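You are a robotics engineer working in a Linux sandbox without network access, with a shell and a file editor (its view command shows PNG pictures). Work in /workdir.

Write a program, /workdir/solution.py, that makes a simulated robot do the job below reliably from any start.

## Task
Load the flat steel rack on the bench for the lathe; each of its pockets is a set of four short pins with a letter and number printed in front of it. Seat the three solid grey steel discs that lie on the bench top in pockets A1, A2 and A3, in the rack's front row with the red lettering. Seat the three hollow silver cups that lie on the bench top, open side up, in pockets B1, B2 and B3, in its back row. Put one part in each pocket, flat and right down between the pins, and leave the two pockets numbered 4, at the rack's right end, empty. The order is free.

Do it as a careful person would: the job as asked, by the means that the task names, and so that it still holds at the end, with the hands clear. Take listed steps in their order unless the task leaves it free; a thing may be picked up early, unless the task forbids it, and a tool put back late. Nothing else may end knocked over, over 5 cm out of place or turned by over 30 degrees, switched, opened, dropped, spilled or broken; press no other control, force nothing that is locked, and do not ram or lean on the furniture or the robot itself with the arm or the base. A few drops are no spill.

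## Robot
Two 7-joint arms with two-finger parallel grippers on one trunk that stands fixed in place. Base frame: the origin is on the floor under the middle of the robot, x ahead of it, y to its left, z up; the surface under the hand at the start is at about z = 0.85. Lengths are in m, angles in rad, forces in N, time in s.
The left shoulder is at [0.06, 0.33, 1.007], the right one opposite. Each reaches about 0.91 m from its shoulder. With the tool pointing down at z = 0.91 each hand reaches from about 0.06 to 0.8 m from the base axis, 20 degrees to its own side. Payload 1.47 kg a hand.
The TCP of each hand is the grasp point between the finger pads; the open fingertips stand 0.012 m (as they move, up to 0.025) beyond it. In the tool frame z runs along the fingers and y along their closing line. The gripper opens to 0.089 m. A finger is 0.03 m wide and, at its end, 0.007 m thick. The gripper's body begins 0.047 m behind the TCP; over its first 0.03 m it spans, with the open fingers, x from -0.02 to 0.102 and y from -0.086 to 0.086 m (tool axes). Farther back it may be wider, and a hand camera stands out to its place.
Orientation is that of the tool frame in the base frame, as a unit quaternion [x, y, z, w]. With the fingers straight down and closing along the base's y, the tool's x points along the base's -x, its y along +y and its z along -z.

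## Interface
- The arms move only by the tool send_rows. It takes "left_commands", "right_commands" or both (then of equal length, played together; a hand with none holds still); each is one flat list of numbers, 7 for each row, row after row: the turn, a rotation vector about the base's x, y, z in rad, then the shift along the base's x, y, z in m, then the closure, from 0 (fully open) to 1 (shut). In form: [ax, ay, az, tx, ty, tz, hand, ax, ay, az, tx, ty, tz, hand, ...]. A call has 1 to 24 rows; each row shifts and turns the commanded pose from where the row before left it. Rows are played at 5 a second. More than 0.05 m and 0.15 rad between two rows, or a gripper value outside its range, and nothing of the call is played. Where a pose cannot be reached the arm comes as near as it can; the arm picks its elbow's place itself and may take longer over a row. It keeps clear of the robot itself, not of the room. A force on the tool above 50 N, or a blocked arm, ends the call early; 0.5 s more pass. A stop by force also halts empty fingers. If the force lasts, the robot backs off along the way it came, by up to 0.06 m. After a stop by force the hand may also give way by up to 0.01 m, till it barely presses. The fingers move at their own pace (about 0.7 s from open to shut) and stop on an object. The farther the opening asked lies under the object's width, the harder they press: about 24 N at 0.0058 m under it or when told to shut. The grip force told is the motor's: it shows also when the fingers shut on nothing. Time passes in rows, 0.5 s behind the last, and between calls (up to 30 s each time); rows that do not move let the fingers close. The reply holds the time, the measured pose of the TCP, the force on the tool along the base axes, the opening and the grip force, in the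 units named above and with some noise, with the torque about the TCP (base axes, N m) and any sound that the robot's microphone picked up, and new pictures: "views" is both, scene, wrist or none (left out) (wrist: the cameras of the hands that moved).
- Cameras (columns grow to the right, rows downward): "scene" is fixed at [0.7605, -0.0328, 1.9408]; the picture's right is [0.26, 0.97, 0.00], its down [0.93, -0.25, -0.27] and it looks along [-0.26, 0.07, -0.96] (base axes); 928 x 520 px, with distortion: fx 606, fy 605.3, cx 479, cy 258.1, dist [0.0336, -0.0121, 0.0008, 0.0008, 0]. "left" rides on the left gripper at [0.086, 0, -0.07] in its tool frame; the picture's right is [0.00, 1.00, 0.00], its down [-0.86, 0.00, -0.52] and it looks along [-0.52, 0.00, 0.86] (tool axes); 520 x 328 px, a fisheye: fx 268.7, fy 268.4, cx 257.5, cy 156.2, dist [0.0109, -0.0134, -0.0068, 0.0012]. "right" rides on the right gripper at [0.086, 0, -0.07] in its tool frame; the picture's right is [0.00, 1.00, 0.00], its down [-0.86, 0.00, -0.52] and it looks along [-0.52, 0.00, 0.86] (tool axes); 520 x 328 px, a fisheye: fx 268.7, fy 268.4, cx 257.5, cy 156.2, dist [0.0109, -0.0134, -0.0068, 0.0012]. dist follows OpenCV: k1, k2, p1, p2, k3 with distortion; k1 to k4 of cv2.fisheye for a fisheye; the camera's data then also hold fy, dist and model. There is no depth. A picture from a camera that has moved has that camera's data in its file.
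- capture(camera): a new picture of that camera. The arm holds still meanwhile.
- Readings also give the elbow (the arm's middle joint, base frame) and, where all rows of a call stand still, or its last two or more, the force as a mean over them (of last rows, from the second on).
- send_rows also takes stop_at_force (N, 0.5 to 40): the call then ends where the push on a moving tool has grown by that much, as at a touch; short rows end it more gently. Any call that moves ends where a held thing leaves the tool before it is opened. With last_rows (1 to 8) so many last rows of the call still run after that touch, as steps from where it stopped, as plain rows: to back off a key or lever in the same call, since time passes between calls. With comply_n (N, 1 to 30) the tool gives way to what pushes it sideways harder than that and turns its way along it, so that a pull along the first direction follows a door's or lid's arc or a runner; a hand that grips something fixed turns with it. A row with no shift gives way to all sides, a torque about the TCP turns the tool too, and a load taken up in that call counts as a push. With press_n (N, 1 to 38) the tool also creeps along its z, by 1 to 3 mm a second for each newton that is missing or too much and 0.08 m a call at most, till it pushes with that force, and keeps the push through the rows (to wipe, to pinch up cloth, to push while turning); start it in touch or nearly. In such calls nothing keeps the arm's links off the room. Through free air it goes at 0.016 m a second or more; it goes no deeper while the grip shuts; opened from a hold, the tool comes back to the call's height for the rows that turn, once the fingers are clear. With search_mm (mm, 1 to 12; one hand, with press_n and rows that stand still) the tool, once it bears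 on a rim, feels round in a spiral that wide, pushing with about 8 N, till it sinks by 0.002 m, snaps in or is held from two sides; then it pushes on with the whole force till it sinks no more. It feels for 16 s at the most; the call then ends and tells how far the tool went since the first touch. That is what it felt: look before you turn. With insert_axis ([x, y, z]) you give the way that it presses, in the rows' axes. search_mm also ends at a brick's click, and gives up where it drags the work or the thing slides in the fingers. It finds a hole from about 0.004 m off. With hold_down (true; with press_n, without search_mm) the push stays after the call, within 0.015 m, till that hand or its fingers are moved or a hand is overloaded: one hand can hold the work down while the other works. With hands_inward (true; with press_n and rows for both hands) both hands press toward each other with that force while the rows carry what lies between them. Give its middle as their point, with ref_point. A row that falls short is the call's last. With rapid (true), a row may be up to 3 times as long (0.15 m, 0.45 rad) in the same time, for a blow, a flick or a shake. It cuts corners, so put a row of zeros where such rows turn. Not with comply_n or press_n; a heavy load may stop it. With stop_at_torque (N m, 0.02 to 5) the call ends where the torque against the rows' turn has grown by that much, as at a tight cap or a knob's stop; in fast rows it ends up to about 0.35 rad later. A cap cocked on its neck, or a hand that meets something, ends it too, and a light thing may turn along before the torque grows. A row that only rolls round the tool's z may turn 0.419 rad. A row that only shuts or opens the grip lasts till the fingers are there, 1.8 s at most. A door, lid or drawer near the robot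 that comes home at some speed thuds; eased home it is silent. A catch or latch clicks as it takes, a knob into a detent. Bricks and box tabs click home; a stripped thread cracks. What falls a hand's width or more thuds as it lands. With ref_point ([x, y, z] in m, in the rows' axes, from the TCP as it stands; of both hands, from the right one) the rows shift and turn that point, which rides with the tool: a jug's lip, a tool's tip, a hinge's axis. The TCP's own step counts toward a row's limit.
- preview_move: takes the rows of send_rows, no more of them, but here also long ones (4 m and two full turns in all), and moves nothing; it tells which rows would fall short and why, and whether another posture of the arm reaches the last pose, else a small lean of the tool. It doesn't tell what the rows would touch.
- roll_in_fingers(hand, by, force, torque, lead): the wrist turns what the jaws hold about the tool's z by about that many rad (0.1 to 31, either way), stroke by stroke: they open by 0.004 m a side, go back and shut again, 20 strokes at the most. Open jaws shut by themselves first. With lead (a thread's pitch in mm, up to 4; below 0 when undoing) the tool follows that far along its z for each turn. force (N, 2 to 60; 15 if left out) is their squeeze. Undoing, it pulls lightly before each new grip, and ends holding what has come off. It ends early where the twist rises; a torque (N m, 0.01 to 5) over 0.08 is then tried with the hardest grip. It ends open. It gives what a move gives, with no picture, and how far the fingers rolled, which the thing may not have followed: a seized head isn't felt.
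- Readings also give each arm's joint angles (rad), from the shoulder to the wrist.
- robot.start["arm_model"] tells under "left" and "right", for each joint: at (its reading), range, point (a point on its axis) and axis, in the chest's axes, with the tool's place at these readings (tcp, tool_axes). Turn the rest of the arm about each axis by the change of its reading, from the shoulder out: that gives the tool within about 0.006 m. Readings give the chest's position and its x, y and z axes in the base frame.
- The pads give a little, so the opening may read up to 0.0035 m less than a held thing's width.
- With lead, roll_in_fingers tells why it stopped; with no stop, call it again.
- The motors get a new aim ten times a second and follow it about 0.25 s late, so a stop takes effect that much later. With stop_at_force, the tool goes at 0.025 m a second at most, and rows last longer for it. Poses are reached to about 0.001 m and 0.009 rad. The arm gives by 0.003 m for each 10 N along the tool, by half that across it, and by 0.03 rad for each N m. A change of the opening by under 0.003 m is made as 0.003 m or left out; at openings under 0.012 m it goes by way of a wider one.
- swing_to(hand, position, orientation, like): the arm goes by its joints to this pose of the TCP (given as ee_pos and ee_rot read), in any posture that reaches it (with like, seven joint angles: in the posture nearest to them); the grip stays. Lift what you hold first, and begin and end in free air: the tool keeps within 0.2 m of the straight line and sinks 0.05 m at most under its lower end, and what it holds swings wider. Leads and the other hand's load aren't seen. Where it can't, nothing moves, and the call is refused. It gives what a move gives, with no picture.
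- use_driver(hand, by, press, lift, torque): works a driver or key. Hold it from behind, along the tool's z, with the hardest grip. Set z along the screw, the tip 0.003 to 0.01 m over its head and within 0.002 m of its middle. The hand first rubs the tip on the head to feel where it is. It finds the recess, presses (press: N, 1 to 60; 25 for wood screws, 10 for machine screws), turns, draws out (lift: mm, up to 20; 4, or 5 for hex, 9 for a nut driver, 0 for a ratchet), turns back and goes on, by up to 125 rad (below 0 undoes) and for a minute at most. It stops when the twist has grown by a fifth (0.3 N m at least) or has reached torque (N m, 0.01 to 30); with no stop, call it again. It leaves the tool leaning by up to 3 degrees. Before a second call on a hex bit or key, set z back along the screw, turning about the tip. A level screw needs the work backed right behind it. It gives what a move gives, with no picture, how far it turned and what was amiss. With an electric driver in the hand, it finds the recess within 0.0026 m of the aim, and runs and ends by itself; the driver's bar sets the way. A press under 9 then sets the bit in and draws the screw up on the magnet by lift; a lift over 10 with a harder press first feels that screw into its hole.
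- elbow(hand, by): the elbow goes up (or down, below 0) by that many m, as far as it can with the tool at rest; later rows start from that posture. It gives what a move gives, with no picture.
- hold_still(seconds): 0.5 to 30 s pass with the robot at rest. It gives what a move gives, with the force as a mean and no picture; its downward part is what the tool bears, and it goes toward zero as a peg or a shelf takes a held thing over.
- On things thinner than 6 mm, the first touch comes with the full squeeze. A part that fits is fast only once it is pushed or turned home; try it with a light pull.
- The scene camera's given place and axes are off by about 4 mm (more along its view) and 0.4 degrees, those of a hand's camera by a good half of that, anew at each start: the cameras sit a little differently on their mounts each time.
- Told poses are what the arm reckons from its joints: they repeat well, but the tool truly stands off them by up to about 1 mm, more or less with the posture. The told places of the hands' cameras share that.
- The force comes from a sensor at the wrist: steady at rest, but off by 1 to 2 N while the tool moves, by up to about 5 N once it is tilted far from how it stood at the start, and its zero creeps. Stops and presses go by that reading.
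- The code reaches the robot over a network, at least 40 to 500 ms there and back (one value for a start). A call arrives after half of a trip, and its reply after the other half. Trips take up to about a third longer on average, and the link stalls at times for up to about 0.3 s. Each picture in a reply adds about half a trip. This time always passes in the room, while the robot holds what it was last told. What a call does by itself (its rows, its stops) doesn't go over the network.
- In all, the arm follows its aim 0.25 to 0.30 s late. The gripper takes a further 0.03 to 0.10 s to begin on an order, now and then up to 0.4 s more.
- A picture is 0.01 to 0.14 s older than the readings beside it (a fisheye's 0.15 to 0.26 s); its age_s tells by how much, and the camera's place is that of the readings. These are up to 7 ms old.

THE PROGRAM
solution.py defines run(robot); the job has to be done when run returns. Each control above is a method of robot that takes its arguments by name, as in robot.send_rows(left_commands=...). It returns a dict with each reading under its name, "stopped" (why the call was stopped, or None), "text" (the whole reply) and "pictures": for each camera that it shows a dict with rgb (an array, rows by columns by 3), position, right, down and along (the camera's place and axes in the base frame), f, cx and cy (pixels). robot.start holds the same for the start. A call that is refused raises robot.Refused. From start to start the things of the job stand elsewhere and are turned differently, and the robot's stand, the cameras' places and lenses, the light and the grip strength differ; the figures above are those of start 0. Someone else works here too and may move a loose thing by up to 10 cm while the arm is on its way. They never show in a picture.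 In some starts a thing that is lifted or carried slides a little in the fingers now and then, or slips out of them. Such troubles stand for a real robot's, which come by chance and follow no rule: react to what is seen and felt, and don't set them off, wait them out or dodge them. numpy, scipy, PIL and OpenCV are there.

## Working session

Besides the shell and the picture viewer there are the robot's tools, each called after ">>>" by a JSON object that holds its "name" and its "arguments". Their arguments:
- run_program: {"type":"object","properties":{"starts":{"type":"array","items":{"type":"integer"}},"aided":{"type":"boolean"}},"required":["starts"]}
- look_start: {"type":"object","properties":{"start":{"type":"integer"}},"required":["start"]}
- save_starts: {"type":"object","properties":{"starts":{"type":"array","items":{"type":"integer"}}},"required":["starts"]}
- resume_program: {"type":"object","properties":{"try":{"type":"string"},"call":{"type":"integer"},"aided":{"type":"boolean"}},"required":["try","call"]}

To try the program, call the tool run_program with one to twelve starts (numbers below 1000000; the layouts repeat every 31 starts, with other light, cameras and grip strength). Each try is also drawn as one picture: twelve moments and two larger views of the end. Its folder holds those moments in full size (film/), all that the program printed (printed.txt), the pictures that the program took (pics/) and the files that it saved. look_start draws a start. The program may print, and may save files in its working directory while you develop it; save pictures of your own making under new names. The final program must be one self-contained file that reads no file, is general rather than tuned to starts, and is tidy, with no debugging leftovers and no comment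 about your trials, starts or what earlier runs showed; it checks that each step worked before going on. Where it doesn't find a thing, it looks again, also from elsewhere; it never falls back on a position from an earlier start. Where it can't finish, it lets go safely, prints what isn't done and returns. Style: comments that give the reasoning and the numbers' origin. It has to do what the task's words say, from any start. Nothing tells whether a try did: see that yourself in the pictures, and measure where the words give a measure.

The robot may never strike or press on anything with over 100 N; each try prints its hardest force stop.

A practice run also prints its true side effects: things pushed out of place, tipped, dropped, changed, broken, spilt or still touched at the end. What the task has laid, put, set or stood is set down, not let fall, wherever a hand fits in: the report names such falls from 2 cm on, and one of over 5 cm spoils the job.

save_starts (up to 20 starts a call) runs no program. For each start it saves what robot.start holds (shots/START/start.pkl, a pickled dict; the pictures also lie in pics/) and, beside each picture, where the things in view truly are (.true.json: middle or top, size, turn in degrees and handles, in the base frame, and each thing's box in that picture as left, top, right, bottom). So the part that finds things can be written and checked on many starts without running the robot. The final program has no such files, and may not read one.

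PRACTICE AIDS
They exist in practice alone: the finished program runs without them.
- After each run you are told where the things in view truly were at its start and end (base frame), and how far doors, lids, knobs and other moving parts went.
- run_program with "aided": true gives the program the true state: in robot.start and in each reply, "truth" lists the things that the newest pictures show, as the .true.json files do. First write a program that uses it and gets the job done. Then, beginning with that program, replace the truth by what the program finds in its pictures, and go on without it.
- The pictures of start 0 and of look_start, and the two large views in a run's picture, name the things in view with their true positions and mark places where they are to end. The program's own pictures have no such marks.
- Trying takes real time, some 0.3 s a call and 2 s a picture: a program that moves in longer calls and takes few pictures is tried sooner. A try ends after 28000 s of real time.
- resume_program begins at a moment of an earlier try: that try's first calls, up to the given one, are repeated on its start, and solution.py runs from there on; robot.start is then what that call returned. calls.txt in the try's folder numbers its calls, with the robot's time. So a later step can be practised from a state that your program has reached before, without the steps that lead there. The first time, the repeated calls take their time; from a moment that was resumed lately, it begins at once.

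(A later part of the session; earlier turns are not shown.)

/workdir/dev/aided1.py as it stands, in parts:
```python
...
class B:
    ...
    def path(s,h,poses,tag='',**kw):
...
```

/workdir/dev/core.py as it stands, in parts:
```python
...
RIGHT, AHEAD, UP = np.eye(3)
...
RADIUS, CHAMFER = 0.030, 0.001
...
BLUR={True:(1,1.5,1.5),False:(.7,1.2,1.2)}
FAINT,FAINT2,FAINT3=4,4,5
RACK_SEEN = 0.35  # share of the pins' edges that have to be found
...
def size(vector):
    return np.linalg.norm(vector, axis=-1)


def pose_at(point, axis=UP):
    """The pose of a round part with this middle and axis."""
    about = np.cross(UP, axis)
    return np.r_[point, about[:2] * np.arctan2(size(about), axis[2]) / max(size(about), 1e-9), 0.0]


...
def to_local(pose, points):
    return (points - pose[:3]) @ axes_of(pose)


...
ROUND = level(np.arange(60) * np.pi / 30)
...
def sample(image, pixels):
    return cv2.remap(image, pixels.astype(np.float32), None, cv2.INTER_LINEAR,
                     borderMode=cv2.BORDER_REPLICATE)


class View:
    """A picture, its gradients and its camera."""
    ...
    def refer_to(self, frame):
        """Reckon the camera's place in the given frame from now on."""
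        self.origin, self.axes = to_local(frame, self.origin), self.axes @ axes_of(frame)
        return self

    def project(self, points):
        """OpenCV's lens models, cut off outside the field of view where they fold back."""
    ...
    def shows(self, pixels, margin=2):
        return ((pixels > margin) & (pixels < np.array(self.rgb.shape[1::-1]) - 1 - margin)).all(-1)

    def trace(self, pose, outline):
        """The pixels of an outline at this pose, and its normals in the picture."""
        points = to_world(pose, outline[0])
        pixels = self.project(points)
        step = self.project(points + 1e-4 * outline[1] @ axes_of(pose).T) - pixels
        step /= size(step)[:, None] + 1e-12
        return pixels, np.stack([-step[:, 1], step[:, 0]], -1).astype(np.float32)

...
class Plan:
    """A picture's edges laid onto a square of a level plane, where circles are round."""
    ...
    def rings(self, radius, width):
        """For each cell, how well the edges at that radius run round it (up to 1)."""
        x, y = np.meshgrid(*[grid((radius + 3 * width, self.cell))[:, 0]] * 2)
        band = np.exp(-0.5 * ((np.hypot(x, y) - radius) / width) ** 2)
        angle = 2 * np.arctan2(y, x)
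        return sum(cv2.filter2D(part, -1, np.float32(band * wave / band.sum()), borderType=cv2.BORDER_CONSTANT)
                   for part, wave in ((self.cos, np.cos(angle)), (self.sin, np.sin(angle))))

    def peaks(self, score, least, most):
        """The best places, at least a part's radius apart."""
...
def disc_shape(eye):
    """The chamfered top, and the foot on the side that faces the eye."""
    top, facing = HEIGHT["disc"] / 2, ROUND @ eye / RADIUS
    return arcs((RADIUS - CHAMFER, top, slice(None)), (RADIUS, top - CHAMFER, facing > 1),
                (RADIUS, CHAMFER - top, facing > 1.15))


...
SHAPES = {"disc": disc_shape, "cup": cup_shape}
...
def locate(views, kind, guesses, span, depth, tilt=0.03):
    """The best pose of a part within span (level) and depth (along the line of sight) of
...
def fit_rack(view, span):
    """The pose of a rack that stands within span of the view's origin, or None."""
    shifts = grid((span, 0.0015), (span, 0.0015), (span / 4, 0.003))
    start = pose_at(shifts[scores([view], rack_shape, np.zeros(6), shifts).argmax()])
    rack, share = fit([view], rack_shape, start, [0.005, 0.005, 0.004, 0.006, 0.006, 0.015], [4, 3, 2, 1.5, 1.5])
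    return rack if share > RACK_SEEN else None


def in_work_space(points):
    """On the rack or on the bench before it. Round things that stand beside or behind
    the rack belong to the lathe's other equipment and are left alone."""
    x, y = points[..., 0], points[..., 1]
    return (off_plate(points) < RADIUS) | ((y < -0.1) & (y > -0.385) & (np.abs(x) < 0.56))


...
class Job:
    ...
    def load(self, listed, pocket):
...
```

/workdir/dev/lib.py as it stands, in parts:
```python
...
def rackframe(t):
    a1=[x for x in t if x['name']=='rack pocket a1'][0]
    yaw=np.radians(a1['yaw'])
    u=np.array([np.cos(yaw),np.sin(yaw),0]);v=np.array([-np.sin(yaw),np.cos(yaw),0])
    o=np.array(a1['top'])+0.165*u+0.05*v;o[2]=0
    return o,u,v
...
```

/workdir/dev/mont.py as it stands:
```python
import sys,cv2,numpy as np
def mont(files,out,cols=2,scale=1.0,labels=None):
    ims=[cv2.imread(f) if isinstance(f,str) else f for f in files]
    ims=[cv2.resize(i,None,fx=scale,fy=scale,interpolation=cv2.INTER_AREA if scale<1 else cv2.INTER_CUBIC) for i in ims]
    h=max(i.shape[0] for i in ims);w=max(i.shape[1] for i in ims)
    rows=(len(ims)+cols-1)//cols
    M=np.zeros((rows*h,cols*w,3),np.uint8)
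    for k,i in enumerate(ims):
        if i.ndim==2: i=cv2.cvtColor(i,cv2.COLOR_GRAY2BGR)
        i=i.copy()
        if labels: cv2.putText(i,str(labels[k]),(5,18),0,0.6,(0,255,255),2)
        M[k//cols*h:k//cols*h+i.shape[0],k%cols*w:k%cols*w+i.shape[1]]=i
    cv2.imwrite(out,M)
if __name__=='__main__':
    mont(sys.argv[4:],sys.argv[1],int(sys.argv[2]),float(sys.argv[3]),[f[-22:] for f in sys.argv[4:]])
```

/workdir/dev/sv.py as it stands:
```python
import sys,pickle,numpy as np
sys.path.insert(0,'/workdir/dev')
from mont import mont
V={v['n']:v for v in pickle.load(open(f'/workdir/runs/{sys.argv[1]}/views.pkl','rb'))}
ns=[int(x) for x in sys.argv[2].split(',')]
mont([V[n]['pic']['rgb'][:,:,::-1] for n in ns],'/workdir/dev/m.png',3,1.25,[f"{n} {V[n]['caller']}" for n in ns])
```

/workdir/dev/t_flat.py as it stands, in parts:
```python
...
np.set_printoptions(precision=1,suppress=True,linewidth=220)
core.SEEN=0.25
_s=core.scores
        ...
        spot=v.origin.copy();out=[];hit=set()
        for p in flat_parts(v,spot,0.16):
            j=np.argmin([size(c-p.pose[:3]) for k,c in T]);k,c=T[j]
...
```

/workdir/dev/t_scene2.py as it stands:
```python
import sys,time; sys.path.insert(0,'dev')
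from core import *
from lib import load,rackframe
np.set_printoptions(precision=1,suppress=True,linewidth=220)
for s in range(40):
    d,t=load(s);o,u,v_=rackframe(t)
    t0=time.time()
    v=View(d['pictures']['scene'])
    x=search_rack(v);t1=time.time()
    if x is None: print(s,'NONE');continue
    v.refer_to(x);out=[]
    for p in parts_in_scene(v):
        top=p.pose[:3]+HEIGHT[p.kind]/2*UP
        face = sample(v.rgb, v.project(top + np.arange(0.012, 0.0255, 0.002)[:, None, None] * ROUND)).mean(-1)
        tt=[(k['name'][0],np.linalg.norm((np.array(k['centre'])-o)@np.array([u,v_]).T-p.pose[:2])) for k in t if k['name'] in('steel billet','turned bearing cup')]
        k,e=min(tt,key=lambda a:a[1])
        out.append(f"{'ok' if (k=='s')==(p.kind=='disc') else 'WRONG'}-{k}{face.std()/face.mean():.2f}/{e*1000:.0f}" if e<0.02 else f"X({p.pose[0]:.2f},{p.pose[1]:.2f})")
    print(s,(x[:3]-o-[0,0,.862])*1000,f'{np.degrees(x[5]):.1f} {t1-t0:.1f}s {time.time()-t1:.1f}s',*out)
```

```bash
cd /workdir && sed -i 's/FAINT,FAINT2,FAINT3=4,4,5/FAINT,FAINT2,FAINT3=4,4,4/' dev/core.py && export OMP_NUM_THREADS=1 OPENBLAS_NUM_THREADS=1 && (python3 dev/t_scene2.py > /tmp/scene.txt 2>&1 &) ; cd /workdir; python3 dev/t_held5.py; sed -i 's/flat_parts(v,spot,0.16)/flat_parts(v,spot)/; s/^core.SEEN=0.25/core.SURE=0.28/' dev/t_flat.py; python3 dev/t_flat.py; sleep 200; cat /tmp/scene.txt
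```

```text
('cup', 'after', True) 6 mean [-0.09 -0.14 -0.56  0.01  0.01  0.65] sd [0.38 0.41 0.79 0.01 0.01 0.04] max [0.9  0.63 1.39 0.02 0.02] min score 0.59
('cup', 'around', True) 9 mean [ 0.34 -0.33 -0.61 -0.01  0.01  0.69] sd [1.15 0.6  1.07 0.01 0.01 0.04] max [3.47 1.56 2.51 0.02 0.03] min score 0.61
('cup', 'low', True) 9 mean [ 0.33 -0.09 -0.41  0.01  0.01  0.71] sd [0.34 0.43 1.   0.01 0.01 0.03] max [0.97 0.72 2.86 0.02 0.02] min score 0.65
('cup', 'over', True) 12 mean [ 0.26 -0.4  -1.17 -0.01  0.01  0.68] sd [0.72 0.55 0.68 0.01 0.01 0.03] max [1.74 1.16 2.54 0.01 0.02] min score 0.61
('cup', 'seated', True) 6 mean [ 0.16 -0.61 -0.98 -0.    0.01  0.65] sd [0.23 0.41 0.33 0.   0.   0.04] max [0.39 1.18 1.46 0.01 0.01] min score 0.59
('disc', 'after', True) 8 mean [-0.04 -0.03 -0.79 -0.    0.    0.72] sd [0.23 0.45 0.53 0.02 0.01 0.07] max [0.41 0.86 1.58 0.04 0.01] min score 0.58
('disc', 'around', False) 8 mean [ 0.5   0.38  0.84 -0.    0.01  0.83] sd [1.77 0.74 1.19 0.01 0.01 0.06] max [3.22 1.46 2.41 0.02 0.03] min score 0.74
('disc', 'around', True) 1 mean [ 0.41 -0.73 -0.41 -0.    0.01  0.83] sd [0. 0. 0. 0. 0. 0.] max [0.41 0.73 0.41 0.   0.01] min score 0.83
('disc', 'low', False) 8 mean [-0.93  0.91  0.19  0.   -0.    0.77] sd [4.35 2.7  2.18 0.01 0.01 0.26] max [11.92  7.76  3.56  0.02  0.01] min score 0.08
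('disc', 'low', True) 1 mean [ 0.51 -0.03  0.2  -0.01  0.    0.87] sd [0. 0. 0. 0. 0. 0.] max [0.51 0.03 0.2  0.01 0.  ] min score 0.87
('disc', 'over', True) 16 mean [-0.13 -0.1  -0.84  0.    0.    0.74] sd [0.63 0.33 0.46 0.01 0.   0.04] max [1.47 0.66 1.64 0.01 0.01] min score 0.67
('disc', 'seated', True) 8 mean [-0.14 -0.11 -0.92 -0.    0.    0.72] sd [0.24 0.43 0.28 0.02 0.   0.04] max [0.5  0.72 1.37 0.04 0.01] min score 0.63
start5 1 True 0.9s cup 0.89 b0.90 e1.7/1.3 d0.17; cup 0.82 b0.81 e0.4/-0.2 d0.04; X disc 0.39 [-213.8  -77.9];
start5 9 True 1.0s cup 0.65 b0.67 e1.2/-0.5 d0.05;
start5 10 True 1.0s cup 0.87 b0.86 e0.3/0.6 d0.04; cup 0.86 b0.90 e0.9/0.4 d0.16;
start5 15 True 1.0s cup 0.86 b0.87 e1.5/1.8 d0.17; cup 0.83 b0.86 e0.5/0.0 d0.05;
start5 16 True 1.3s cup 0.86 b0.84 e0.1/0.6 d0.04; disc 0.82 b0.19 e0.6/-1.1 d0.19; cup 0.58 b0.52 e1.1/0.4 d0.17; disc 0.44 b0.03 e19.6/-0.8 d0.21;
start5 24 True 0.5s cup 0.59 b0.57 e0.4/-0.2 d0.05;
start5 25 False 0.5s disc 0.78 b0.20 e0.4/4.5 d0.04; disc 0.57 b0.02 e17.3/-1.1 d0.19; MISS cup [ 87.9 152.6];
start5 33 True 0.8s disc 0.69 b0.01 e0.4/-1.2 d0.05; cup 0.53 b0.48 e0.9/-0.2 d0.05; cup 0.34 b0.27 e1.0/-2.7 d0.17; X cup 0.29 [12.7 40.2];
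start5 34 False 0.5s disc 0.88 b0.04 e1.4/-1.8 d0.04; disc 0.86 b0.03 e2.1/-5.0 d0.12; MISS cup [-99.  130.1];
start5 42 True 0.8s disc 0.73 b0.00 e0.7/-0.8 d0.05; disc 0.67 b0.01 e0.9/-0.9 d0.12; cup 0.61 b0.67 e0.6/0.7 d0.12; cup 0.43 b0.42 e1.8/1.0 d0.12;
start5 43 False 0.6s disc 0.79 b0.01 e0.3/-1.0 d0.04;
start5 51 True 0.9s disc 0.75 b0.11 e2.8/-4.3 d0.12; disc 0.59 b0.01 e0.6/-0.8 d0.05; cup 0.50 b0.45 e0.2/-0.2 d0.05;
start6 1 True 1.4s cup 0.89 b0.90 e0.9/0.4 d0.17; cup 0.88 b0.89 e0.6/0.7 d0.04; disc 0.49 b0.02 e14.9/-1.4 d0.18; X disc 0.42 [-215.5  -79.8];
start6 9 True 0.7s cup 0.72 b0.68 e0.4/-0.3 d0.05;
start6 10 True 0.8s cup 0.89 b0.87 e0.4/0.8 d0.04; cup 0.88 b0.91 e1.6/1.3 d0.17;
start6 16 True 0.9s cup 0.85 b0.85 e1.0/1.6 d0.14; cup 0.72 b0.74 e0.8/0.9 d0.09; WRONGcup 0.29 b0.02 e6.2/0.5 d0.20;
start6 17 True 0.7s cup 0.90 b0.88 e0.4/0.7 d0.04; cup 0.72 b0.65 e0.7/1.0 d0.11;
start6 22 True 1.0s cup 0.86 b0.87 e0.3/-0.0 d0.05; cup 0.68 b0.59 e0.6/0.9 d0.11;
start6 23 False 0.9s disc 0.95 b0.03 e1.8/-5.6 d0.04; disc 0.62 b0.15 e1.1/-0.3 d0.15;
start6 31 True 0.6s disc 0.86 b0.02 e2.2/-4.4 d0.05; cup 0.48 b0.42 e0.5/-0.3 d0.05; X disc 0.31 [ -60.9 -136.7]; MISS cup [  80.3 -145.7];
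start6 32 False 0.6s disc 0.92 b0.20 e2.0/0.0 d0.15; disc 0.81 b0.09 e2.1/-1.4 d0.04; MISS cup [157.6 152.9];
start6 40 True 1.1s disc 0.81 b0.09 e2.6/-3.0 d0.12; disc 0.70 b0.03 e0.3/-0.8 d0.05; cup 0.54 b0.60 e3.1/-0.1 d0.15; cup 0.49 b0.51 e1.8/1.0 d0.12; X disc 0.29 [  51.  -138.8];
start6 41 False 0.8s disc 0.91 b0.11 e1.4/4.1 d0.04; MISS cup [ 15.  154.7];
start6 49 True 1.4s disc 0.70 b0.03 e1.3/-1.4 d0.12; disc 0.67 b0.00 e0.4/-1.4 d0.05; X disc 0.36 [  24.7 -141.7]; WRONGcup 0.32 b0.16 e4.4/-0.1 d0.20; X disc 0.30 [ 157.  -137.7];
start21 1 True 0.9s cup 0.87 b0.90 e0.9/0.5 d0.16; cup 0.83 b0.82 e1.8/0.8 d0.04; X disc 0.43 [-214.1  -78.2];
start21 9 True 0.7s cup 0.68 b0.65 e0.6/0.0 d0.05; X disc 0.35 [-120.4  133.4];
start21 10 True 1.0s cup 0.92 b0.92 e0.1/3.2 d0.04; cup 0.89 b0.90 e0.4/0.7 d0.16; disc 0.41 b0.08 e1.7/-0.4 d0.18; X disc 0.29 [-196.8  -78.9];
start21 18 True 0.9s cup 0.62 b0.58 e0.2/-0.3 d0.05; cup 0.57 b0.61 e2.0/-2.6 d0.12;
start21 19 True 1.0s cup 0.89 b0.88 e0.4/0.7 d0.04; disc 0.68 b0.21 e1.0/-0.0 d0.16;
start21 27 True 1.1s cup 0.64 b0.61 e0.3/0.1 d0.05; cup 0.54 b0.62 e0.3/0.2 d0.12;
start21 28 False 1.6s disc 0.95 b0.02 e3.8/-5.2 d0.04; WRONGdisc 0.52 b0.30 e2.0/-0.6 d0.20; X cup 0.28 [ -96.  -343.7];
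start21 36 True 1.1s disc 0.82 b0.02 e0.3/-0.8 d0.05; cup 0.66 b0.73 e0.5/-0.0 d0.12; cup 0.49 b0.42 e0.3/-0.4 d0.05; X disc 0.39 [ 0.9 42.7]; X disc 0.31 [ -64.  -136.7];
start21 37 False 0.6s disc 0.84 b0.07 e2.8/-0.1 d0.04;
start21 42 False 0.4s disc 0.82 b0.17 e4.4/5.1 d0.03; MISS disc [113.9 145.5];
start21 43 True 0.7s disc 0.91 b0.07 e0.8/-1.0 d0.03; X cup 0.47 [ 444.5 -116.8]; X disc 0.36 [209.7 -76.3];
start21 51 True 1.0s disc 0.66 b0.01 e0.2/-1.0 d0.05; cup 0.47 b0.54 e0.5/0.1 d0.12; cup 0.47 b0.39 e0.2/-0.3 d0.05; X disc 0.32 [ -45.8 -135.7]; X disc 0.29 [ 158.3 -137.5];
```

```bash
sleep 45; cat /tmp/scene.txt; ps aux | grep t_scene | head -3
```

```text
agent     2406  0.0  0.0   4320  2640 ?        S    10:25   0:00 grep t_scene
```

```bash
cd /workdir && cat > dev/conv004.py <<'EOF'
import sys,pickle; sys.path.insert(0,'dev')
from core import *
from lib import rackframe
for r in ['004_start5','004_start6','004_start21']:
    L=pickle.load(open(f'runs/{r}/log.pkl','rb'));out=[]
    o,u,v_=rackframe(L[0]['truth']);yaw=np.arctan2(u[1],u[0]);F=np.r_[o[:2],0.862,0,0,yaw]
    for i,e in enumerate(L):
        if 'pic' not in e or e['pic']['model']!='fisheye':continue
        v=View(e['pic']).refer_to(F);rk=fit_rack(v,0.006)
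        if rk is not None:v.refer_to(rk)
        T=[('cup' if 'cup' in t['name'] else 'disc',to_local(F,np.array(t['centre'])),t['tilt']) for t in e['truth'] if t['name'] in('steel billet','turned bearing cup')]
        out.append(dict(n=i,side=e['cam'],pic=e['pic'],origin=v.origin,axes=v.axes,true=T,caller={'high':'find','lost':'find','after':'load','over':'seat','seated':'seat'}.get(e['tag'],'pick')+'/'+e['tag']))
    pickle.dump(out,open(f'runs/{r}/views.pkl','wb'));print(r,len(out))
EOF
export OMP_NUM_THREADS=1 OPENBLAS_NUM_THREADS=1; python3 dev/conv004.py; cat /tmp/scene.txt
```

```text
004_start5 51
004_start6 49
004_start21 51
0 [-0.7  1.3  0.1] -90.1 14.0s 2.9s ok-t0.15/2 ok-t0.17/1 ok-t0.21/2 ok-s0.01/1 ok-s0.01/1 ok-s0.02/1
1 [-1.5 -2.1  4. ] -90.3 12.2s 0.8s ok-t0.18/1 ok-t0.19/0 ok-t0.17/1 ok-s0.01/1 ok-s0.03/1 X(0.46,-0.11)
2 [7.5 7.8 6.3] -89.6 10.5s 2.0s ok-t0.12/1 ok-t0.11/1 ok-s0.01/2 ok-t0.10/2 ok-s0.02/2 ok-s0.02/1
3 [-3.9  3.4 -1.4] -89.7 10.3s 1.2s ok-t0.30/0 ok-t0.19/1 ok-t0.14/0 ok-s0.02/1 ok-s0.02/1 ok-s0.04/1
4 [ 5.9 -6.9 -0.1] -90.2 5.3s 0.8s ok-t0.22/0 ok-t0.15/1 ok-t0.17/0 ok-s0.04/1 X(0.44,-0.12) ok-s0.04/1
5 [-2.   5.2 -2.9] -89.8 10.2s 0.8s ok-t0.11/0 ok-t0.10/1 ok-s0.04/1 ok-t0.09/2 ok-s0.02/1 WRONG-s0.13/2
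6 [ 4.6 -9.6  3.5] -134.8 5.3s 0.8s ok-t0.23/0 ok-t0.12/0 ok-t0.13/1 ok-s0.01/1 ok-s0.03/3 ok-s0.02/3
7 [10.4 -1.1 -0.3] -90.0 4.3s 1.0s ok-t0.08/2 ok-t0.10/1 ok-s0.01/0 ok-t0.11/2 X(0.47,-0.11) WRONG-s0.10/7
8 [-7.4  1.1 -1.5] -90.2 8.4s 1.6s ok-t0.12/1 ok-t0.11/0 ok-s0.02/2 ok-s0.01/2 ok-t0.10/0 WRONG-s0.20/1
9 [6.1 0.1 0.1] -89.9 6.4s 1.2s ok-t0.14/2 ok-t0.19/2 ok-s0.00/1 ok-s0.04/1 ok-t0.10/1 ok-s0.02/1
10 [-8.7  2.5 -0.6] -90.0 16.1s 1.6s ok-t0.21/2 ok-t0.27/2 WRONG-s0.08/1 ok-s0.02/1 ok-s0.02/1 X(0.46,-0.10)
11 [-5.8  3.2  2.8] -89.6 6.3s 0.9s ok-t0.20/0 ok-t0.14/1 ok-s0.04/0 ok-t0.13/0 ok-s0.03/1 ok-s0.06/1
12 [-7.2 -3.2  3.1] -89.9 6.4s 1.6s ok-t0.22/0 ok-t0.12/0 ok-t0.15/1 ok-s0.03/1 ok-s0.02/1 ok-s0.01/1
13 [ 4.5 -2.2 -3.3] -90.2 9.6s 0.8s ok-t0.17/1 ok-t0.15/1 ok-s0.04/5 ok-s0.02/2 ok-s0.01/2 ok-t0.10/3
14 [ 1.3 -7.4  0. ] -89.9 9.0s 1.3s ok-t0.19/2 ok-t0.21/1 ok-s0.01/1 ok-s0.01/1 ok-s0.02/4 ok-t0.11/2
15 [-1.8 -2.6 -3.5] -90.2 10.2s 1.7s ok-t0.12/0 ok-t0.11/1 ok-s0.01/3 ok-s0.02/1 WRONG-s0.12/1 ok-t0.16/3
16 [ -2.9 -10.    0.3] -89.7 7.5s 1.4s ok-t0.17/2 ok-s0.01/2 ok-t0.15/1 ok-s0.02/1 ok-s0.01/1 X(0.47,-0.10)
17 [10.5 -0.2 -1. ] -89.7 6.2s 1.5s ok-t0.18/1 ok-t0.15/2 ok-s0.01/2 ok-s0.04/4 ok-t0.12/2 X(0.46,-0.10)
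18 [-4.  -0.6  0.5] -90.3 6.4s 1.3s ok-t0.22/2 ok-t0.22/2 ok-t0.15/2 ok-s0.01/2 ok-s0.02/1 ok-s0.01/2
19 [ 0.1  5.3 -2.5] -89.7 9.8s 1.4s ok-t0.10/2 ok-t0.09/2 ok-s0.01/2 ok-t0.12/2 X(0.46,-0.11) ok-s0.02/1
20 [ 0.1 -7.3  2.1] -89.8 4.9s 1.6s ok-t0.23/0 ok-t0.16/1 ok-t0.13/0 ok-s0.01/2 ok-s0.07/3 ok-s0.01/1
21 [-2.4  7.8  1.2] -90.0 6.0s 1.6s ok-t0.23/2 ok-t0.18/3 ok-t0.20/3 ok-s0.01/1 ok-s0.01/2 ok-s0.06/2
22 [-3.  -5.6 -5.9] -89.9 8.5s 1.6s ok-t0.15/2 ok-t0.18/1 ok-s0.01/2 ok-s0.03/3 ok-s0.01/2 ok-t0.11/3
23 [1.1 4.7 0.9] -89.6 8.0s 1.6s ok-t0.19/1 ok-t0.24/0 ok-s0.01/1 ok-s0.02/1 ok-s0.02/1 ok-t0.12/1
24 [-9.6  1.3 -1.2] -90.8 6.8s 1.3s WRONG-t0.08/1 ok-t0.09/1 ok-s0.01/1 ok-s0.02/1 ok-s0.02/1 X(0.18,-0.31)
25 [-8.   4.1  4.2] -89.6 5.3s 1.5s ok-t0.14/1 ok-t0.14/0 ok-s0.03/1 ok-s0.03/1 ok-t0.13/2 X(0.44,-0.12)
26 [ 9.3  9.8 -4.3] -90.4 17.4s 1.8s ok-t0.17/1 ok-t0.14/1 ok-s0.02/2 ok-s0.02/3 ok-s0.01/1 ok-t0.10/2
27 [ 3.3  2.2 -1.6] -90.4 16.3s 1.2s ok-t0.16/0 ok-s0.01/1 ok-t0.11/1 ok-s0.03/3 ok-s0.02/1 ok-t0.11/3
28 [2.9 0.9 5.9] -90.1 3.6s 1.3s ok-t0.26/0 ok-t0.16/1 ok-s0.02/1 ok-t0.18/0 ok-s0.01/1 ok-s0.03/2
29 [-1.4 -2.2 -4.3] -89.8 5.7s 1.3s ok-t0.15/1 ok-t0.13/0 ok-s0.01/2 ok-s0.02/1 ok-s0.02/3 X(0.46,-0.11)
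30 [-3.4 -2.1 -3.9] -90.2 4.7s 1.7s ok-t0.29/1 ok-t0.20/1 ok-t0.14/0 ok-s0.01/2 ok-s0.02/2 ok-s0.01/1
31 [-4.   6.4  3.2] -90.0 13.8s 1.2s ok-t0.17/3 ok-t0.22/2 ok-s0.02/2 ok-s0.03/3 ok-s0.02/3 X(0.46,-0.10)
32 [1.7 0.1 1.2] -90.2 7.7s 1.4s ok-t0.23/0 ok-t0.26/1 ok-t0.22/1 ok-s0.01/1 ok-s0.01/0 ok-s0.03/2
33 [ 1.8  0.7 -3.1] -90.0 7.2s 0.6s ok-t0.16/1 ok-t0.11/1 ok-t0.10/2 ok-s0.01/1 ok-s0.06/1 ok-s0.04/7
34 [-8.8 -4.5  2.7] -89.9 2.6s 0.7s ok-t0.19/2 ok-t0.24/2 ok-s0.01/3 ok-t0.10/1 ok-s0.04/4 ok-s0.01/2
35 [ 2.6  3.3 -3.2] -89.9 4.6s 1.0s ok-t0.18/1 ok-t0.17/1 ok-s0.02/1 ok-s0.01/0 ok-s0.01/2 X(0.46,-0.10)
36 [5.5 6.5 1.6] -89.9 4.2s 1.0s ok-t0.25/2 ok-t0.24/0 ok-t0.26/2 ok-s0.02/1 ok-s0.03/2 ok-s0.02/1
37 [7.7 5.2 0.9] -135.6 5.1s 0.8s ok-t0.23/1 ok-t0.17/0 ok-s0.02/1 ok-s0.01/1 ok-s0.01/1 X(0.45,-0.11)
38 [-1.  -4.2 -1.3] -89.9 7.8s 1.2s ok-t0.17/0 ok-t0.09/2 ok-s0.01/0 ok-t0.09/2 X(0.46,-0.11) WRONG-s0.10/2
39 [ 0.2 -0.4 -0.9] -89.9 18.1s 2.4s ok-t0.15/1 ok-t0.14/0 ok-s0.02/1 ok-s0.03/3 ok-t0.12/2 X(0.09,-0.30)
```

```bash
cd /workdir && cat > dev/t_sep.py <<'EOF'
import sys,time,pickle; sys.path.insert(0,'dev')
import core
from core import *
np.set_printoptions(precision=2,suppress=True,linewidth=220)
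V=[]
for r in sys.argv[1:]:
    V+=[(r,v) for v in pickle.load(open(f'runs/{r}/views.pkl','rb'))]
def sc(w,shape,pose,floor,k):
    px,n=w.trace(pose,shape(to_local(pose,w.origin)))
    t=np.stack([n[:,1],-n[:,0]],-1)
    P=px[None]+np.array(k,np.float32)[:,None,None]*t[None]
    gx,gy=sample(w.gx,P).mean(0),sample(w.gy,P).mean(0)
    nx,ny=n[:,:1],n[:,1:]
    a,b=((gx*nx+gy*ny)**2).sum(-1),((gy*nx-gx*ny)**2).sum(-1)
    return ((a-b)/(a+b+floor**2)*w.shows(px)).mean()
cfgs=[(4,[0]),(3,[0]),(2,[0]),(1,[0]),(3,[-3,0,3]),(2,[-3,0,3]),(1.5,[-5,-2.5,0,2.5,5])]
S={}
for r,v in V:
    w=View(v['pic']);w.origin,w.axes=v['origin'],v['axes']
    call=v['caller'].split('/')[0]
    for k,c,t in v['true']:
        d=size((c-w.origin)[:2])
        if t>3:continue
        if call=='find':
            if d>0.13 or not w.shows(w.project(c+0.03*ROUND+0.014*UP)).all():continue
        elif call=='inspect':
            if d>0.08:continue
        elif size(w.project(c)-[257,156])>75:continue
        p,s=locate([w],k,[pose_at(c)],0.003,0.002)
        S.setdefault((k,call),[]).append([sc(w,SHAPES[k],p,*cf) for cf in cfgs]+[f'{r[-3:]}#{v["n"]}'])
    if call=='find':
        pl=Plan(w,np.r_[w.origin[:2],0.015],0.18,0.001)
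        for top in pl.peaks(pl.rings(RADIUS-CHAMFER/2,0.001)*in_work_space(pl.points),0.15,6):
            if min(size((top-c)[:2]) for k,c,t in v['true'])>0.045:
                for k in SHAPES:
                    p,s=locate([w],k,[pose_at(top-0.014*UP)],0.002,0.003)
                    S.setdefault(('clutter',k),[]).append([-sc(w,SHAPES[k],p,*cf) for cf in cfgs]+[f'{r[-3:]}#{v["n"]}({top[0]:.2f},{top[1]:.2f})'])
for k in sorted(S):
    a=np.array([x[:-1] for x in S[k]]);o=np.argsort(a[:,1])[:4];print(k,len(a),[S[k][i][-1] for i in o])
    for j,cf in enumerate(cfgs):print('     ',cf,np.sort(a[:,j])[:5],'med %.2f'%np.median(a[:,j]))
EOF
export OMP_NUM_THREADS=1 OPENBLAS_NUM_THREADS=1; time python3 dev/t_sep.py 005_start0 005_start2 004_start5 004_start6 004_start21
```

```text
('clutter', 'cup') 430 ['t21#43(0.44,-0.12)', 't21#1(-0.21,-0.08)', 'rt6#1(-0.21,-0.08)', 'rt5#1(-0.21,-0.08)']
      (4, [0]) [-0.47 -0.32 -0.32 -0.3  -0.29] med -0.15
      (3, [0]) [-0.48 -0.35 -0.34 -0.33 -0.31] med -0.16
      (2, [0]) [-0.5  -0.37 -0.37 -0.35 -0.34] med -0.17
      (1, [0]) [-0.51 -0.41 -0.38 -0.38 -0.37] med -0.18
      (3, [-3, 0, 3]) [-0.53 -0.4  -0.4  -0.39 -0.36] med -0.21
      (2, [-3, 0, 3]) [-0.55 -0.44 -0.44 -0.43 -0.4 ] med -0.25
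      (1.5, [-5, -2.5, 0, 2.5, 5]) [-0.59 -0.49 -0.49 -0.48 -0.46] med -0.29
('clutter', 'disc') 430 ['t21#43(0.44,-0.12)', 'rt2#19(-0.21,-0.08)', 't21#1(-0.21,-0.08)', 'rt5#1(-0.21,-0.08)']
      (4, [0]) [-0.53 -0.45 -0.45 -0.43 -0.42] med -0.16
      (3, [0]) [-0.55 -0.48 -0.48 -0.46 -0.45] med -0.17
      (2, [0]) [-0.56 -0.52 -0.51 -0.5  -0.48] med -0.18
      (1, [0]) [-0.58 -0.55 -0.55 -0.55 -0.51] med -0.20
      (3, [-3, 0, 3]) [-0.58 -0.52 -0.51 -0.49 -0.48] med -0.22
      (2, [-3, 0, 3]) [-0.6  -0.56 -0.55 -0.54 -0.54] med -0.26
      (1.5, [-5, -2.5, 0, 2.5, 5]) [-0.63 -0.57 -0.56 -0.55 -0.54] med -0.30
('cup', 'find') 19 ['rt0#20', 'rt6#22', 'rt2#19', 'rt0#3']
      (4, [0]) [0.65 0.68 0.69 0.69 0.7 ] med 0.83
      (3, [0]) [0.68 0.71 0.72 0.72 0.72] med 0.85
      (2, [0]) [0.71 0.74 0.75 0.75 0.76] med 0.87
      (1, [0]) [0.74 0.76 0.76 0.78 0.78] med 0.88
      (3, [-3, 0, 3]) [0.72 0.75 0.76 0.77 0.77] med 0.88
      (2, [-3, 0, 3]) [0.76 0.8  0.8  0.8  0.81] med 0.91
      (1.5, [-5, -2.5, 0, 2.5, 5]) [0.8  0.83 0.83 0.84 0.85] med 0.92
('cup', 'inspect') 16 ['rt0#113', 'rt0#114', 'rt0#91', 'rt0#90']
      (4, [0]) [0.67 0.69 0.69 0.69 0.7 ] med 0.74
      (3, [0]) [0.7  0.72 0.72 0.73 0.73] med 0.77
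      (2, [0]) [0.73 0.74 0.75 0.76 0.77] med 0.80
      (1, [0]) [0.75 0.76 0.78 0.79 0.79] med 0.82
      (3, [-3, 0, 3]) [0.73 0.75 0.76 0.76 0.76] med 0.81
      (2, [-3, 0, 3]) [0.78 0.79 0.79 0.81 0.81] med 0.84
      (1.5, [-5, -2.5, 0, 2.5, 5]) [0.8  0.81 0.82 0.83 0.84] med 0.86
('cup', 'load') 12 ['rt0#19', 'rt5#24', 'rt0#27', 'rt0#10']
      (4, [0]) [0.54 0.58 0.58 0.59 0.63] med 0.64
      (3, [0]) [0.59 0.62 0.62 0.63 0.66] med 0.67
      (2, [0]) [0.63 0.65 0.67 0.67 0.7 ] med 0.71
      (1, [0]) [0.66 0.67 0.7  0.71 0.73] med 0.73
      (3, [-3, 0, 3]) [0.63 0.66 0.66 0.66 0.7 ] med 0.71
      (2, [-3, 0, 3]) [0.69 0.7  0.71 0.71 0.74] med 0.75
      (1.5, [-5, -2.5, 0, 2.5, 5]) [0.72 0.73 0.74 0.75 0.77] med 0.78
('cup', 'pick') 54 ['rt5#14', 'rt0#23', 'rt0#22', 'rt0#14']
      (4, [0]) [0.38 0.55 0.57 0.59 0.61] med 0.69
      (3, [0]) [0.4  0.6  0.62 0.65 0.66] med 0.73
      (2, [0]) [0.42 0.64 0.66 0.69 0.7 ] med 0.76
      (1, [0]) [0.44 0.68 0.7  0.7  0.72] med 0.78
      (3, [-3, 0, 3]) [0.43 0.64 0.66 0.68 0.69] med 0.76
      (2, [-3, 0, 3]) [0.47 0.7  0.72 0.74 0.74] med 0.80
      (1.5, [-5, -2.5, 0, 2.5, 5]) [0.47 0.74 0.77 0.77 0.77] med 0.82
('cup', 'seat') 37 ['rt0#26', 'rt0#8', 'rt0#25', 'rt0#15']
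      (4, [0]) [0.51 0.52 0.53 0.53 0.53] med 0.63
      (3, [0]) [0.56 0.58 0.58 0.58 0.59] med 0.67
      (2, [0]) [0.61 0.63 0.64 0.64 0.64] med 0.72
      (1, [0]) [0.65 0.68 0.68 0.68 0.68] med 0.75
      (3, [-3, 0, 3]) [0.61 0.61 0.62 0.63 0.63] med 0.70
      (2, [-3, 0, 3]) [0.67 0.68 0.69 0.7  0.7 ] med 0.76
      (1.5, [-5, -2.5, 0, 2.5, 5]) [0.71 0.73 0.73 0.74 0.74] med 0.79
('disc', 'find') 51 ['rt0#98', 'rt0#35', 'rt0#51', 'rt0#75']
      (4, [0]) [0.42 0.42 0.46 0.5  0.55] med 0.72
      (3, [0]) [0.5  0.51 0.55 0.58 0.62] med 0.76
      (2, [0]) [0.58 0.6  0.64 0.66 0.68] med 0.80
      (1, [0]) [0.65 0.69 0.71 0.71 0.72] med 0.84
      (3, [-3, 0, 3]) [0.58 0.6  0.63 0.67 0.68] med 0.80
      (2, [-3, 0, 3]) [0.71 0.72 0.75 0.75 0.75] med 0.85
      (1.5, [-5, -2.5, 0, 2.5, 5]) [0.78 0.79 0.8  0.81 0.81] med 0.88
('disc', 'inspect') 10 ['rt0#67', 'rt0#90', 'rt2#52', 'rt0#113']
      (4, [0]) [0.57 0.58 0.59 0.6  0.61] med 0.61
      (3, [0]) [0.62 0.63 0.64 0.64 0.66] med 0.66
      (2, [0]) [0.67 0.68 0.69 0.7  0.71] med 0.71
      (1, [0]) [0.69 0.72 0.73 0.74 0.75] med 0.75
      (3, [-3, 0, 3]) [0.66 0.66 0.68 0.69 0.7 ] med 0.70
      (2, [-3, 0, 3]) [0.72 0.72 0.72 0.74 0.76] med 0.76
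      (1.5, [-5, -2.5, 0, 2.5, 5]) [0.74 0.76 0.76 0.78 0.8 ] med 0.80
('disc', 'load') 13 ['rt0#44', 'rt5#51', 'rt2#43', 'rt2#51']
      (4, [0]) [0.54 0.59 0.64 0.65 0.67] med 0.70
      (3, [0]) [0.6  0.64 0.69 0.7  0.72] med 0.76
      (2, [0]) [0.66 0.7  0.73 0.76 0.76] med 0.80
      (1, [0]) [0.71 0.74 0.75 0.8  0.81] med 0.83
      (3, [-3, 0, 3]) [0.63 0.67 0.73 0.75 0.75] med 0.79
      (2, [-3, 0, 3]) [0.69 0.73 0.77 0.8  0.82] med 0.84
      (1.5, [-5, -2.5, 0, 2.5, 5]) [0.73 0.77 0.79 0.83 0.86] med 0.87
('disc', 'pick') 51 ['t21#38', 't21#40', 't21#41', 'rt5#46']
      (4, [0]) [0.01 0.66 0.74 0.74 0.74] med 0.84
      (3, [0]) [0.02 0.68 0.76 0.77 0.77] med 0.87
      (2, [0]) [0.02 0.69 0.78 0.81 0.81] med 0.89
      (1, [0]) [0.04 0.69 0.79 0.83 0.83] med 0.91
      (3, [-3, 0, 3]) [0.05 0.71 0.78 0.79 0.79] med 0.88
      (2, [-3, 0, 3]) [0.06 0.71 0.81 0.83 0.83] med 0.91
      (1.5, [-5, -2.5, 0, 2.5, 5]) [0.08 0.73 0.83 0.83 0.83] med 0.92
('disc', 'seat') 37 ['rt0#43', 'rt0#42', 'rt0#33', 'rt5#50']
      (4, [0]) [0.6  0.61 0.63 0.63 0.67] med 0.73
      (3, [0]) [0.66 0.66 0.66 0.68 0.71] med 0.77
      (2, [0]) [0.7  0.71 0.72 0.72 0.74] med 0.80
      (1, [0]) [0.72 0.75 0.75 0.76 0.77] med 0.83
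      (3, [-3, 0, 3]) [0.69 0.69 0.69 0.72 0.73] med 0.79
      (2, [-3, 0, 3]) [0.73 0.76 0.76 0.77 0.78] med 0.84
      (1.5, [-5, -2.5, 0, 2.5, 5]) [0.76 0.78 0.79 0.79 0.82] med 0.85
real	2m50.268s
user	2m4.651s
sys	0m19.831s
```

```bash
cd /workdir && cat > /tmp/a.py <<'EOF'
import sys,pickle; sys.path.insert(0,'dev')
from core import *
out=[]
for r,n,xy in (('004_start21',43,(0.4445,-0.1168)),('005_start2',19,(-0.214,-0.078)),('004_start21',1,(-0.214,-0.078))):
    v={v['n']:v for v in pickle.load(open(f'runs/{r}/views.pkl','rb'))}[n]
    w=View(v['pic']);w.origin,w.axes=v['origin'],v['axes']
    im=cv2.resize(v['pic']['rgb'][...,::-1],None,fx=2,fy=2,interpolation=cv2.INTER_CUBIC)
    p,s=locate([w],'disc',[pose_at(np.r_[xy,0.014 if xy[0]<0 else 0.002])],0.003,0.003);print(p,s)
    for q in w.trace(p,disc_shape(to_local(p,w.origin)))[0][::2]: cv2.circle(im,tuple((q*2+.5).astype(int)),1,(0,255,0),-1)
    out.append(im[:400])
cv2.imwrite('dev/m.png',np.vstack(out))
EOF
python3 /tmp/a.py
```

```text
[ 4.44122919e-01 -1.17043210e-01  1.61599202e-03  3.55569268e-04
  2.97883293e-04 -1.67877115e-04] 0.5384037
[-2.11514771e-01 -7.57093246e-02  1.41366986e-02 -4.37896534e-05
  1.07337757e-04  8.04130428e-05] 0.22249663
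[-2.14486360e-01 -7.83940644e-02  9.14357014e-03 -5.08823433e-04
 -7.02296567e-04  7.77988454e-06] 0.4233077
```

View /workdir/dev/m.png

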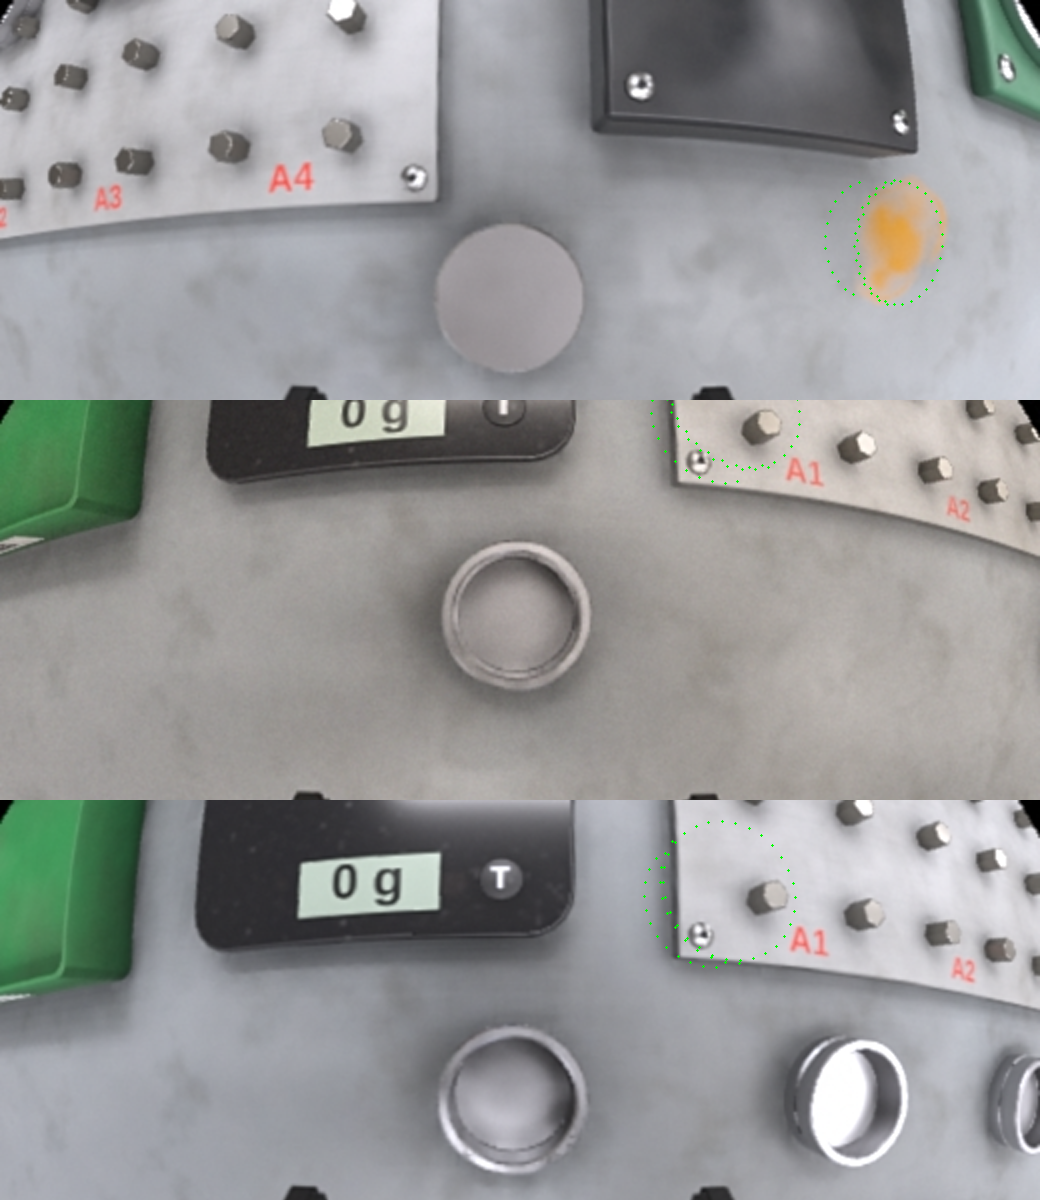

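```bash
cd /workdir && cat > /tmp/a.py <<'EOF'
import sys,pickle; sys.path.insert(0,'dev')
from core import *
np.set_printoptions(precision=1,suppress=True,linewidth=220)
V={v['n']:v for v in pickle.load(open(f'runs/004_start5/views.pkl','rb'))}
for n in (13,14,15): print(n,V[n]['caller'],V[n]['origin']*1000,[(k,c*1000,t) for k,c,t in V[n]['true']])
EOF
python3 /tmp/a.py; python3 dev/sv.py 004_start5 13,14,15; grep -v "   rows" runs/005_start2/log.txt | grep -E "flat_parts|plan_grip|next_move"
```

```text
13 pick/shut [-140.  -112.9  111.2] [('cup', array([-164.,   51.,   13.]), 0), ('cup', array([-140., -165.,    2.]), 0), ('cup', array([  20., -165.,    1.]), 0), ('disc', array([ -42., -331.,    2.]), 0), ('disc', array([-229., -353.,    2.]), 0), ('disc', array([  76., -308.,    2.]), 0)]
14 pick/lifted [-139.7 -113.5  153.2] [('cup', array([-164.,   51.,   13.]), 0), ('cup', array([-141., -165.,    1.]), 0), ('cup', array([  20., -165.,    1.]), 0), ('disc', array([ -42., -331.,    2.]), 0), ('disc', array([-229., -353.,    2.]), 0), ('disc', array([  76., -308.,    2.]), 0)]
15 find/lost [-140.4 -114.2  221.4] [('cup', array([-164.,   51.,   13.]), 0), ('cup', array([-141., -165.,    1.]), 0), ('cup', array([  20., -165.,    1.]), 0), ('disc', array([ -42., -331.,    2.]), 0), ('disc', array([-229., -353.,    2.]), 0), ('disc', array([  76., -308.,    2.]), 0)]
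[8 25.4] next_move =========== cup [  19.5 -166.5    1.5] t[0. 0.] <cup err [-0.5 -1.5  0.5] tilt 0> -> B3 (0.0s)
[15 43.0] flat_parts 0.69 cup [  20.5 -165.     1.7] t[ 0.3 -0.3] <cup err [ 0.5 -0.   0.7] tilt 0>; 0.64 disc [  98.2 -164.4    6. ] t[ 0.1 -0. ] <disc err [-0.8 -0.4  4. ] tilt 0> (1.1s)
[15 43.0] plan_grip heading -0.80 z [ 24.6  23.9 -93.9] offset [-3.6 -3.5 15. ] (0.4s)
[42 87.0] next_move =========== cup [-141.  -165.     1.5] t[0. 0.] <cup err [-1.   0.   0.5] tilt 0> -> B2 (0.0s)
[47 95.0] flat_parts 0.67 cup [-139.9 -165.6    1.8] t[ 0.2 -0.1] <cup err [ 0.1 -0.6  0.8] tilt 0> (0.7s)
[47 95.0] plan_grip heading -0.00 z [  0.   34.3 -93.9] offset [ 0. -5. 15.] (0.3s)
[74 137.3] next_move =========== cup [-301.5 -165.     1.5] t[0. 0.] <cup err [-1.5  0.   0.5] tilt 0> -> B1 (0.0s)
[79 145.4] flat_parts 0.68 cup [-300.3 -166.6    1.6] t[ 0.  -0.3] <cup err [-0.3 -1.6  0.6] tilt 0> (0.7s)
[79 145.4] plan_grip heading -0.00 z [  0.   34.3 -93.9] offset [ 0. -5. 15.] (0.3s)
[106 189.1] next_move =========== disc [ -43.5 -349.5    1. ] t[0. 0.] <disc err [ 0.5 -1.5 -1. ] tilt 0> -> A1 (0.0s)
[117 215.2] flat_parts 0.92 disc [ -44.4 -347.8   -0.2] t[ 0. -0.] <disc err [-0.4  0.2 -2.2] tilt 0> (0.5s)
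[117 215.2] plan_grip heading -0.00 z [  0.   34.3 -93.9] offset [ 0. -5. 20.] (0.3s)
[144 258.2] next_move =========== disc [  98.2 -164.4    6. ] t[ 0.1 -0. ] <disc err [-0.8 -0.4  4. ] tilt 0> -> A2 (0.0s)
[151 274.5] flat_parts 0.45 disc [  99.7 -162.8    1.4] t[0. 0.] <disc err [ 0.7  1.2 -0.6] tilt 0> (0.9s)
[151 274.5] plan_grip heading -0.00 z [  0.   34.3 -93.9] offset [ 0. -5. 15.] (0.3s)
[178 315.0] next_move =========== disc [ 205.5 -315.     1. ] t[0. 0.] <disc err [-1.5 -1.  -1. ] tilt 0> -> A3 (0.0s)
[183 323.0] flat_parts 0.85 disc [ 208.4 -314.1    0.4] t[0. 0.] <disc err [ 1.4 -0.1 -1.6] tilt 0> (0.5s)
[183 323.0] plan_grip heading 0.40 z [-13.4  31.6 -93.9] offset [ 1.9 -4.6 15. ] (0.4s)
```

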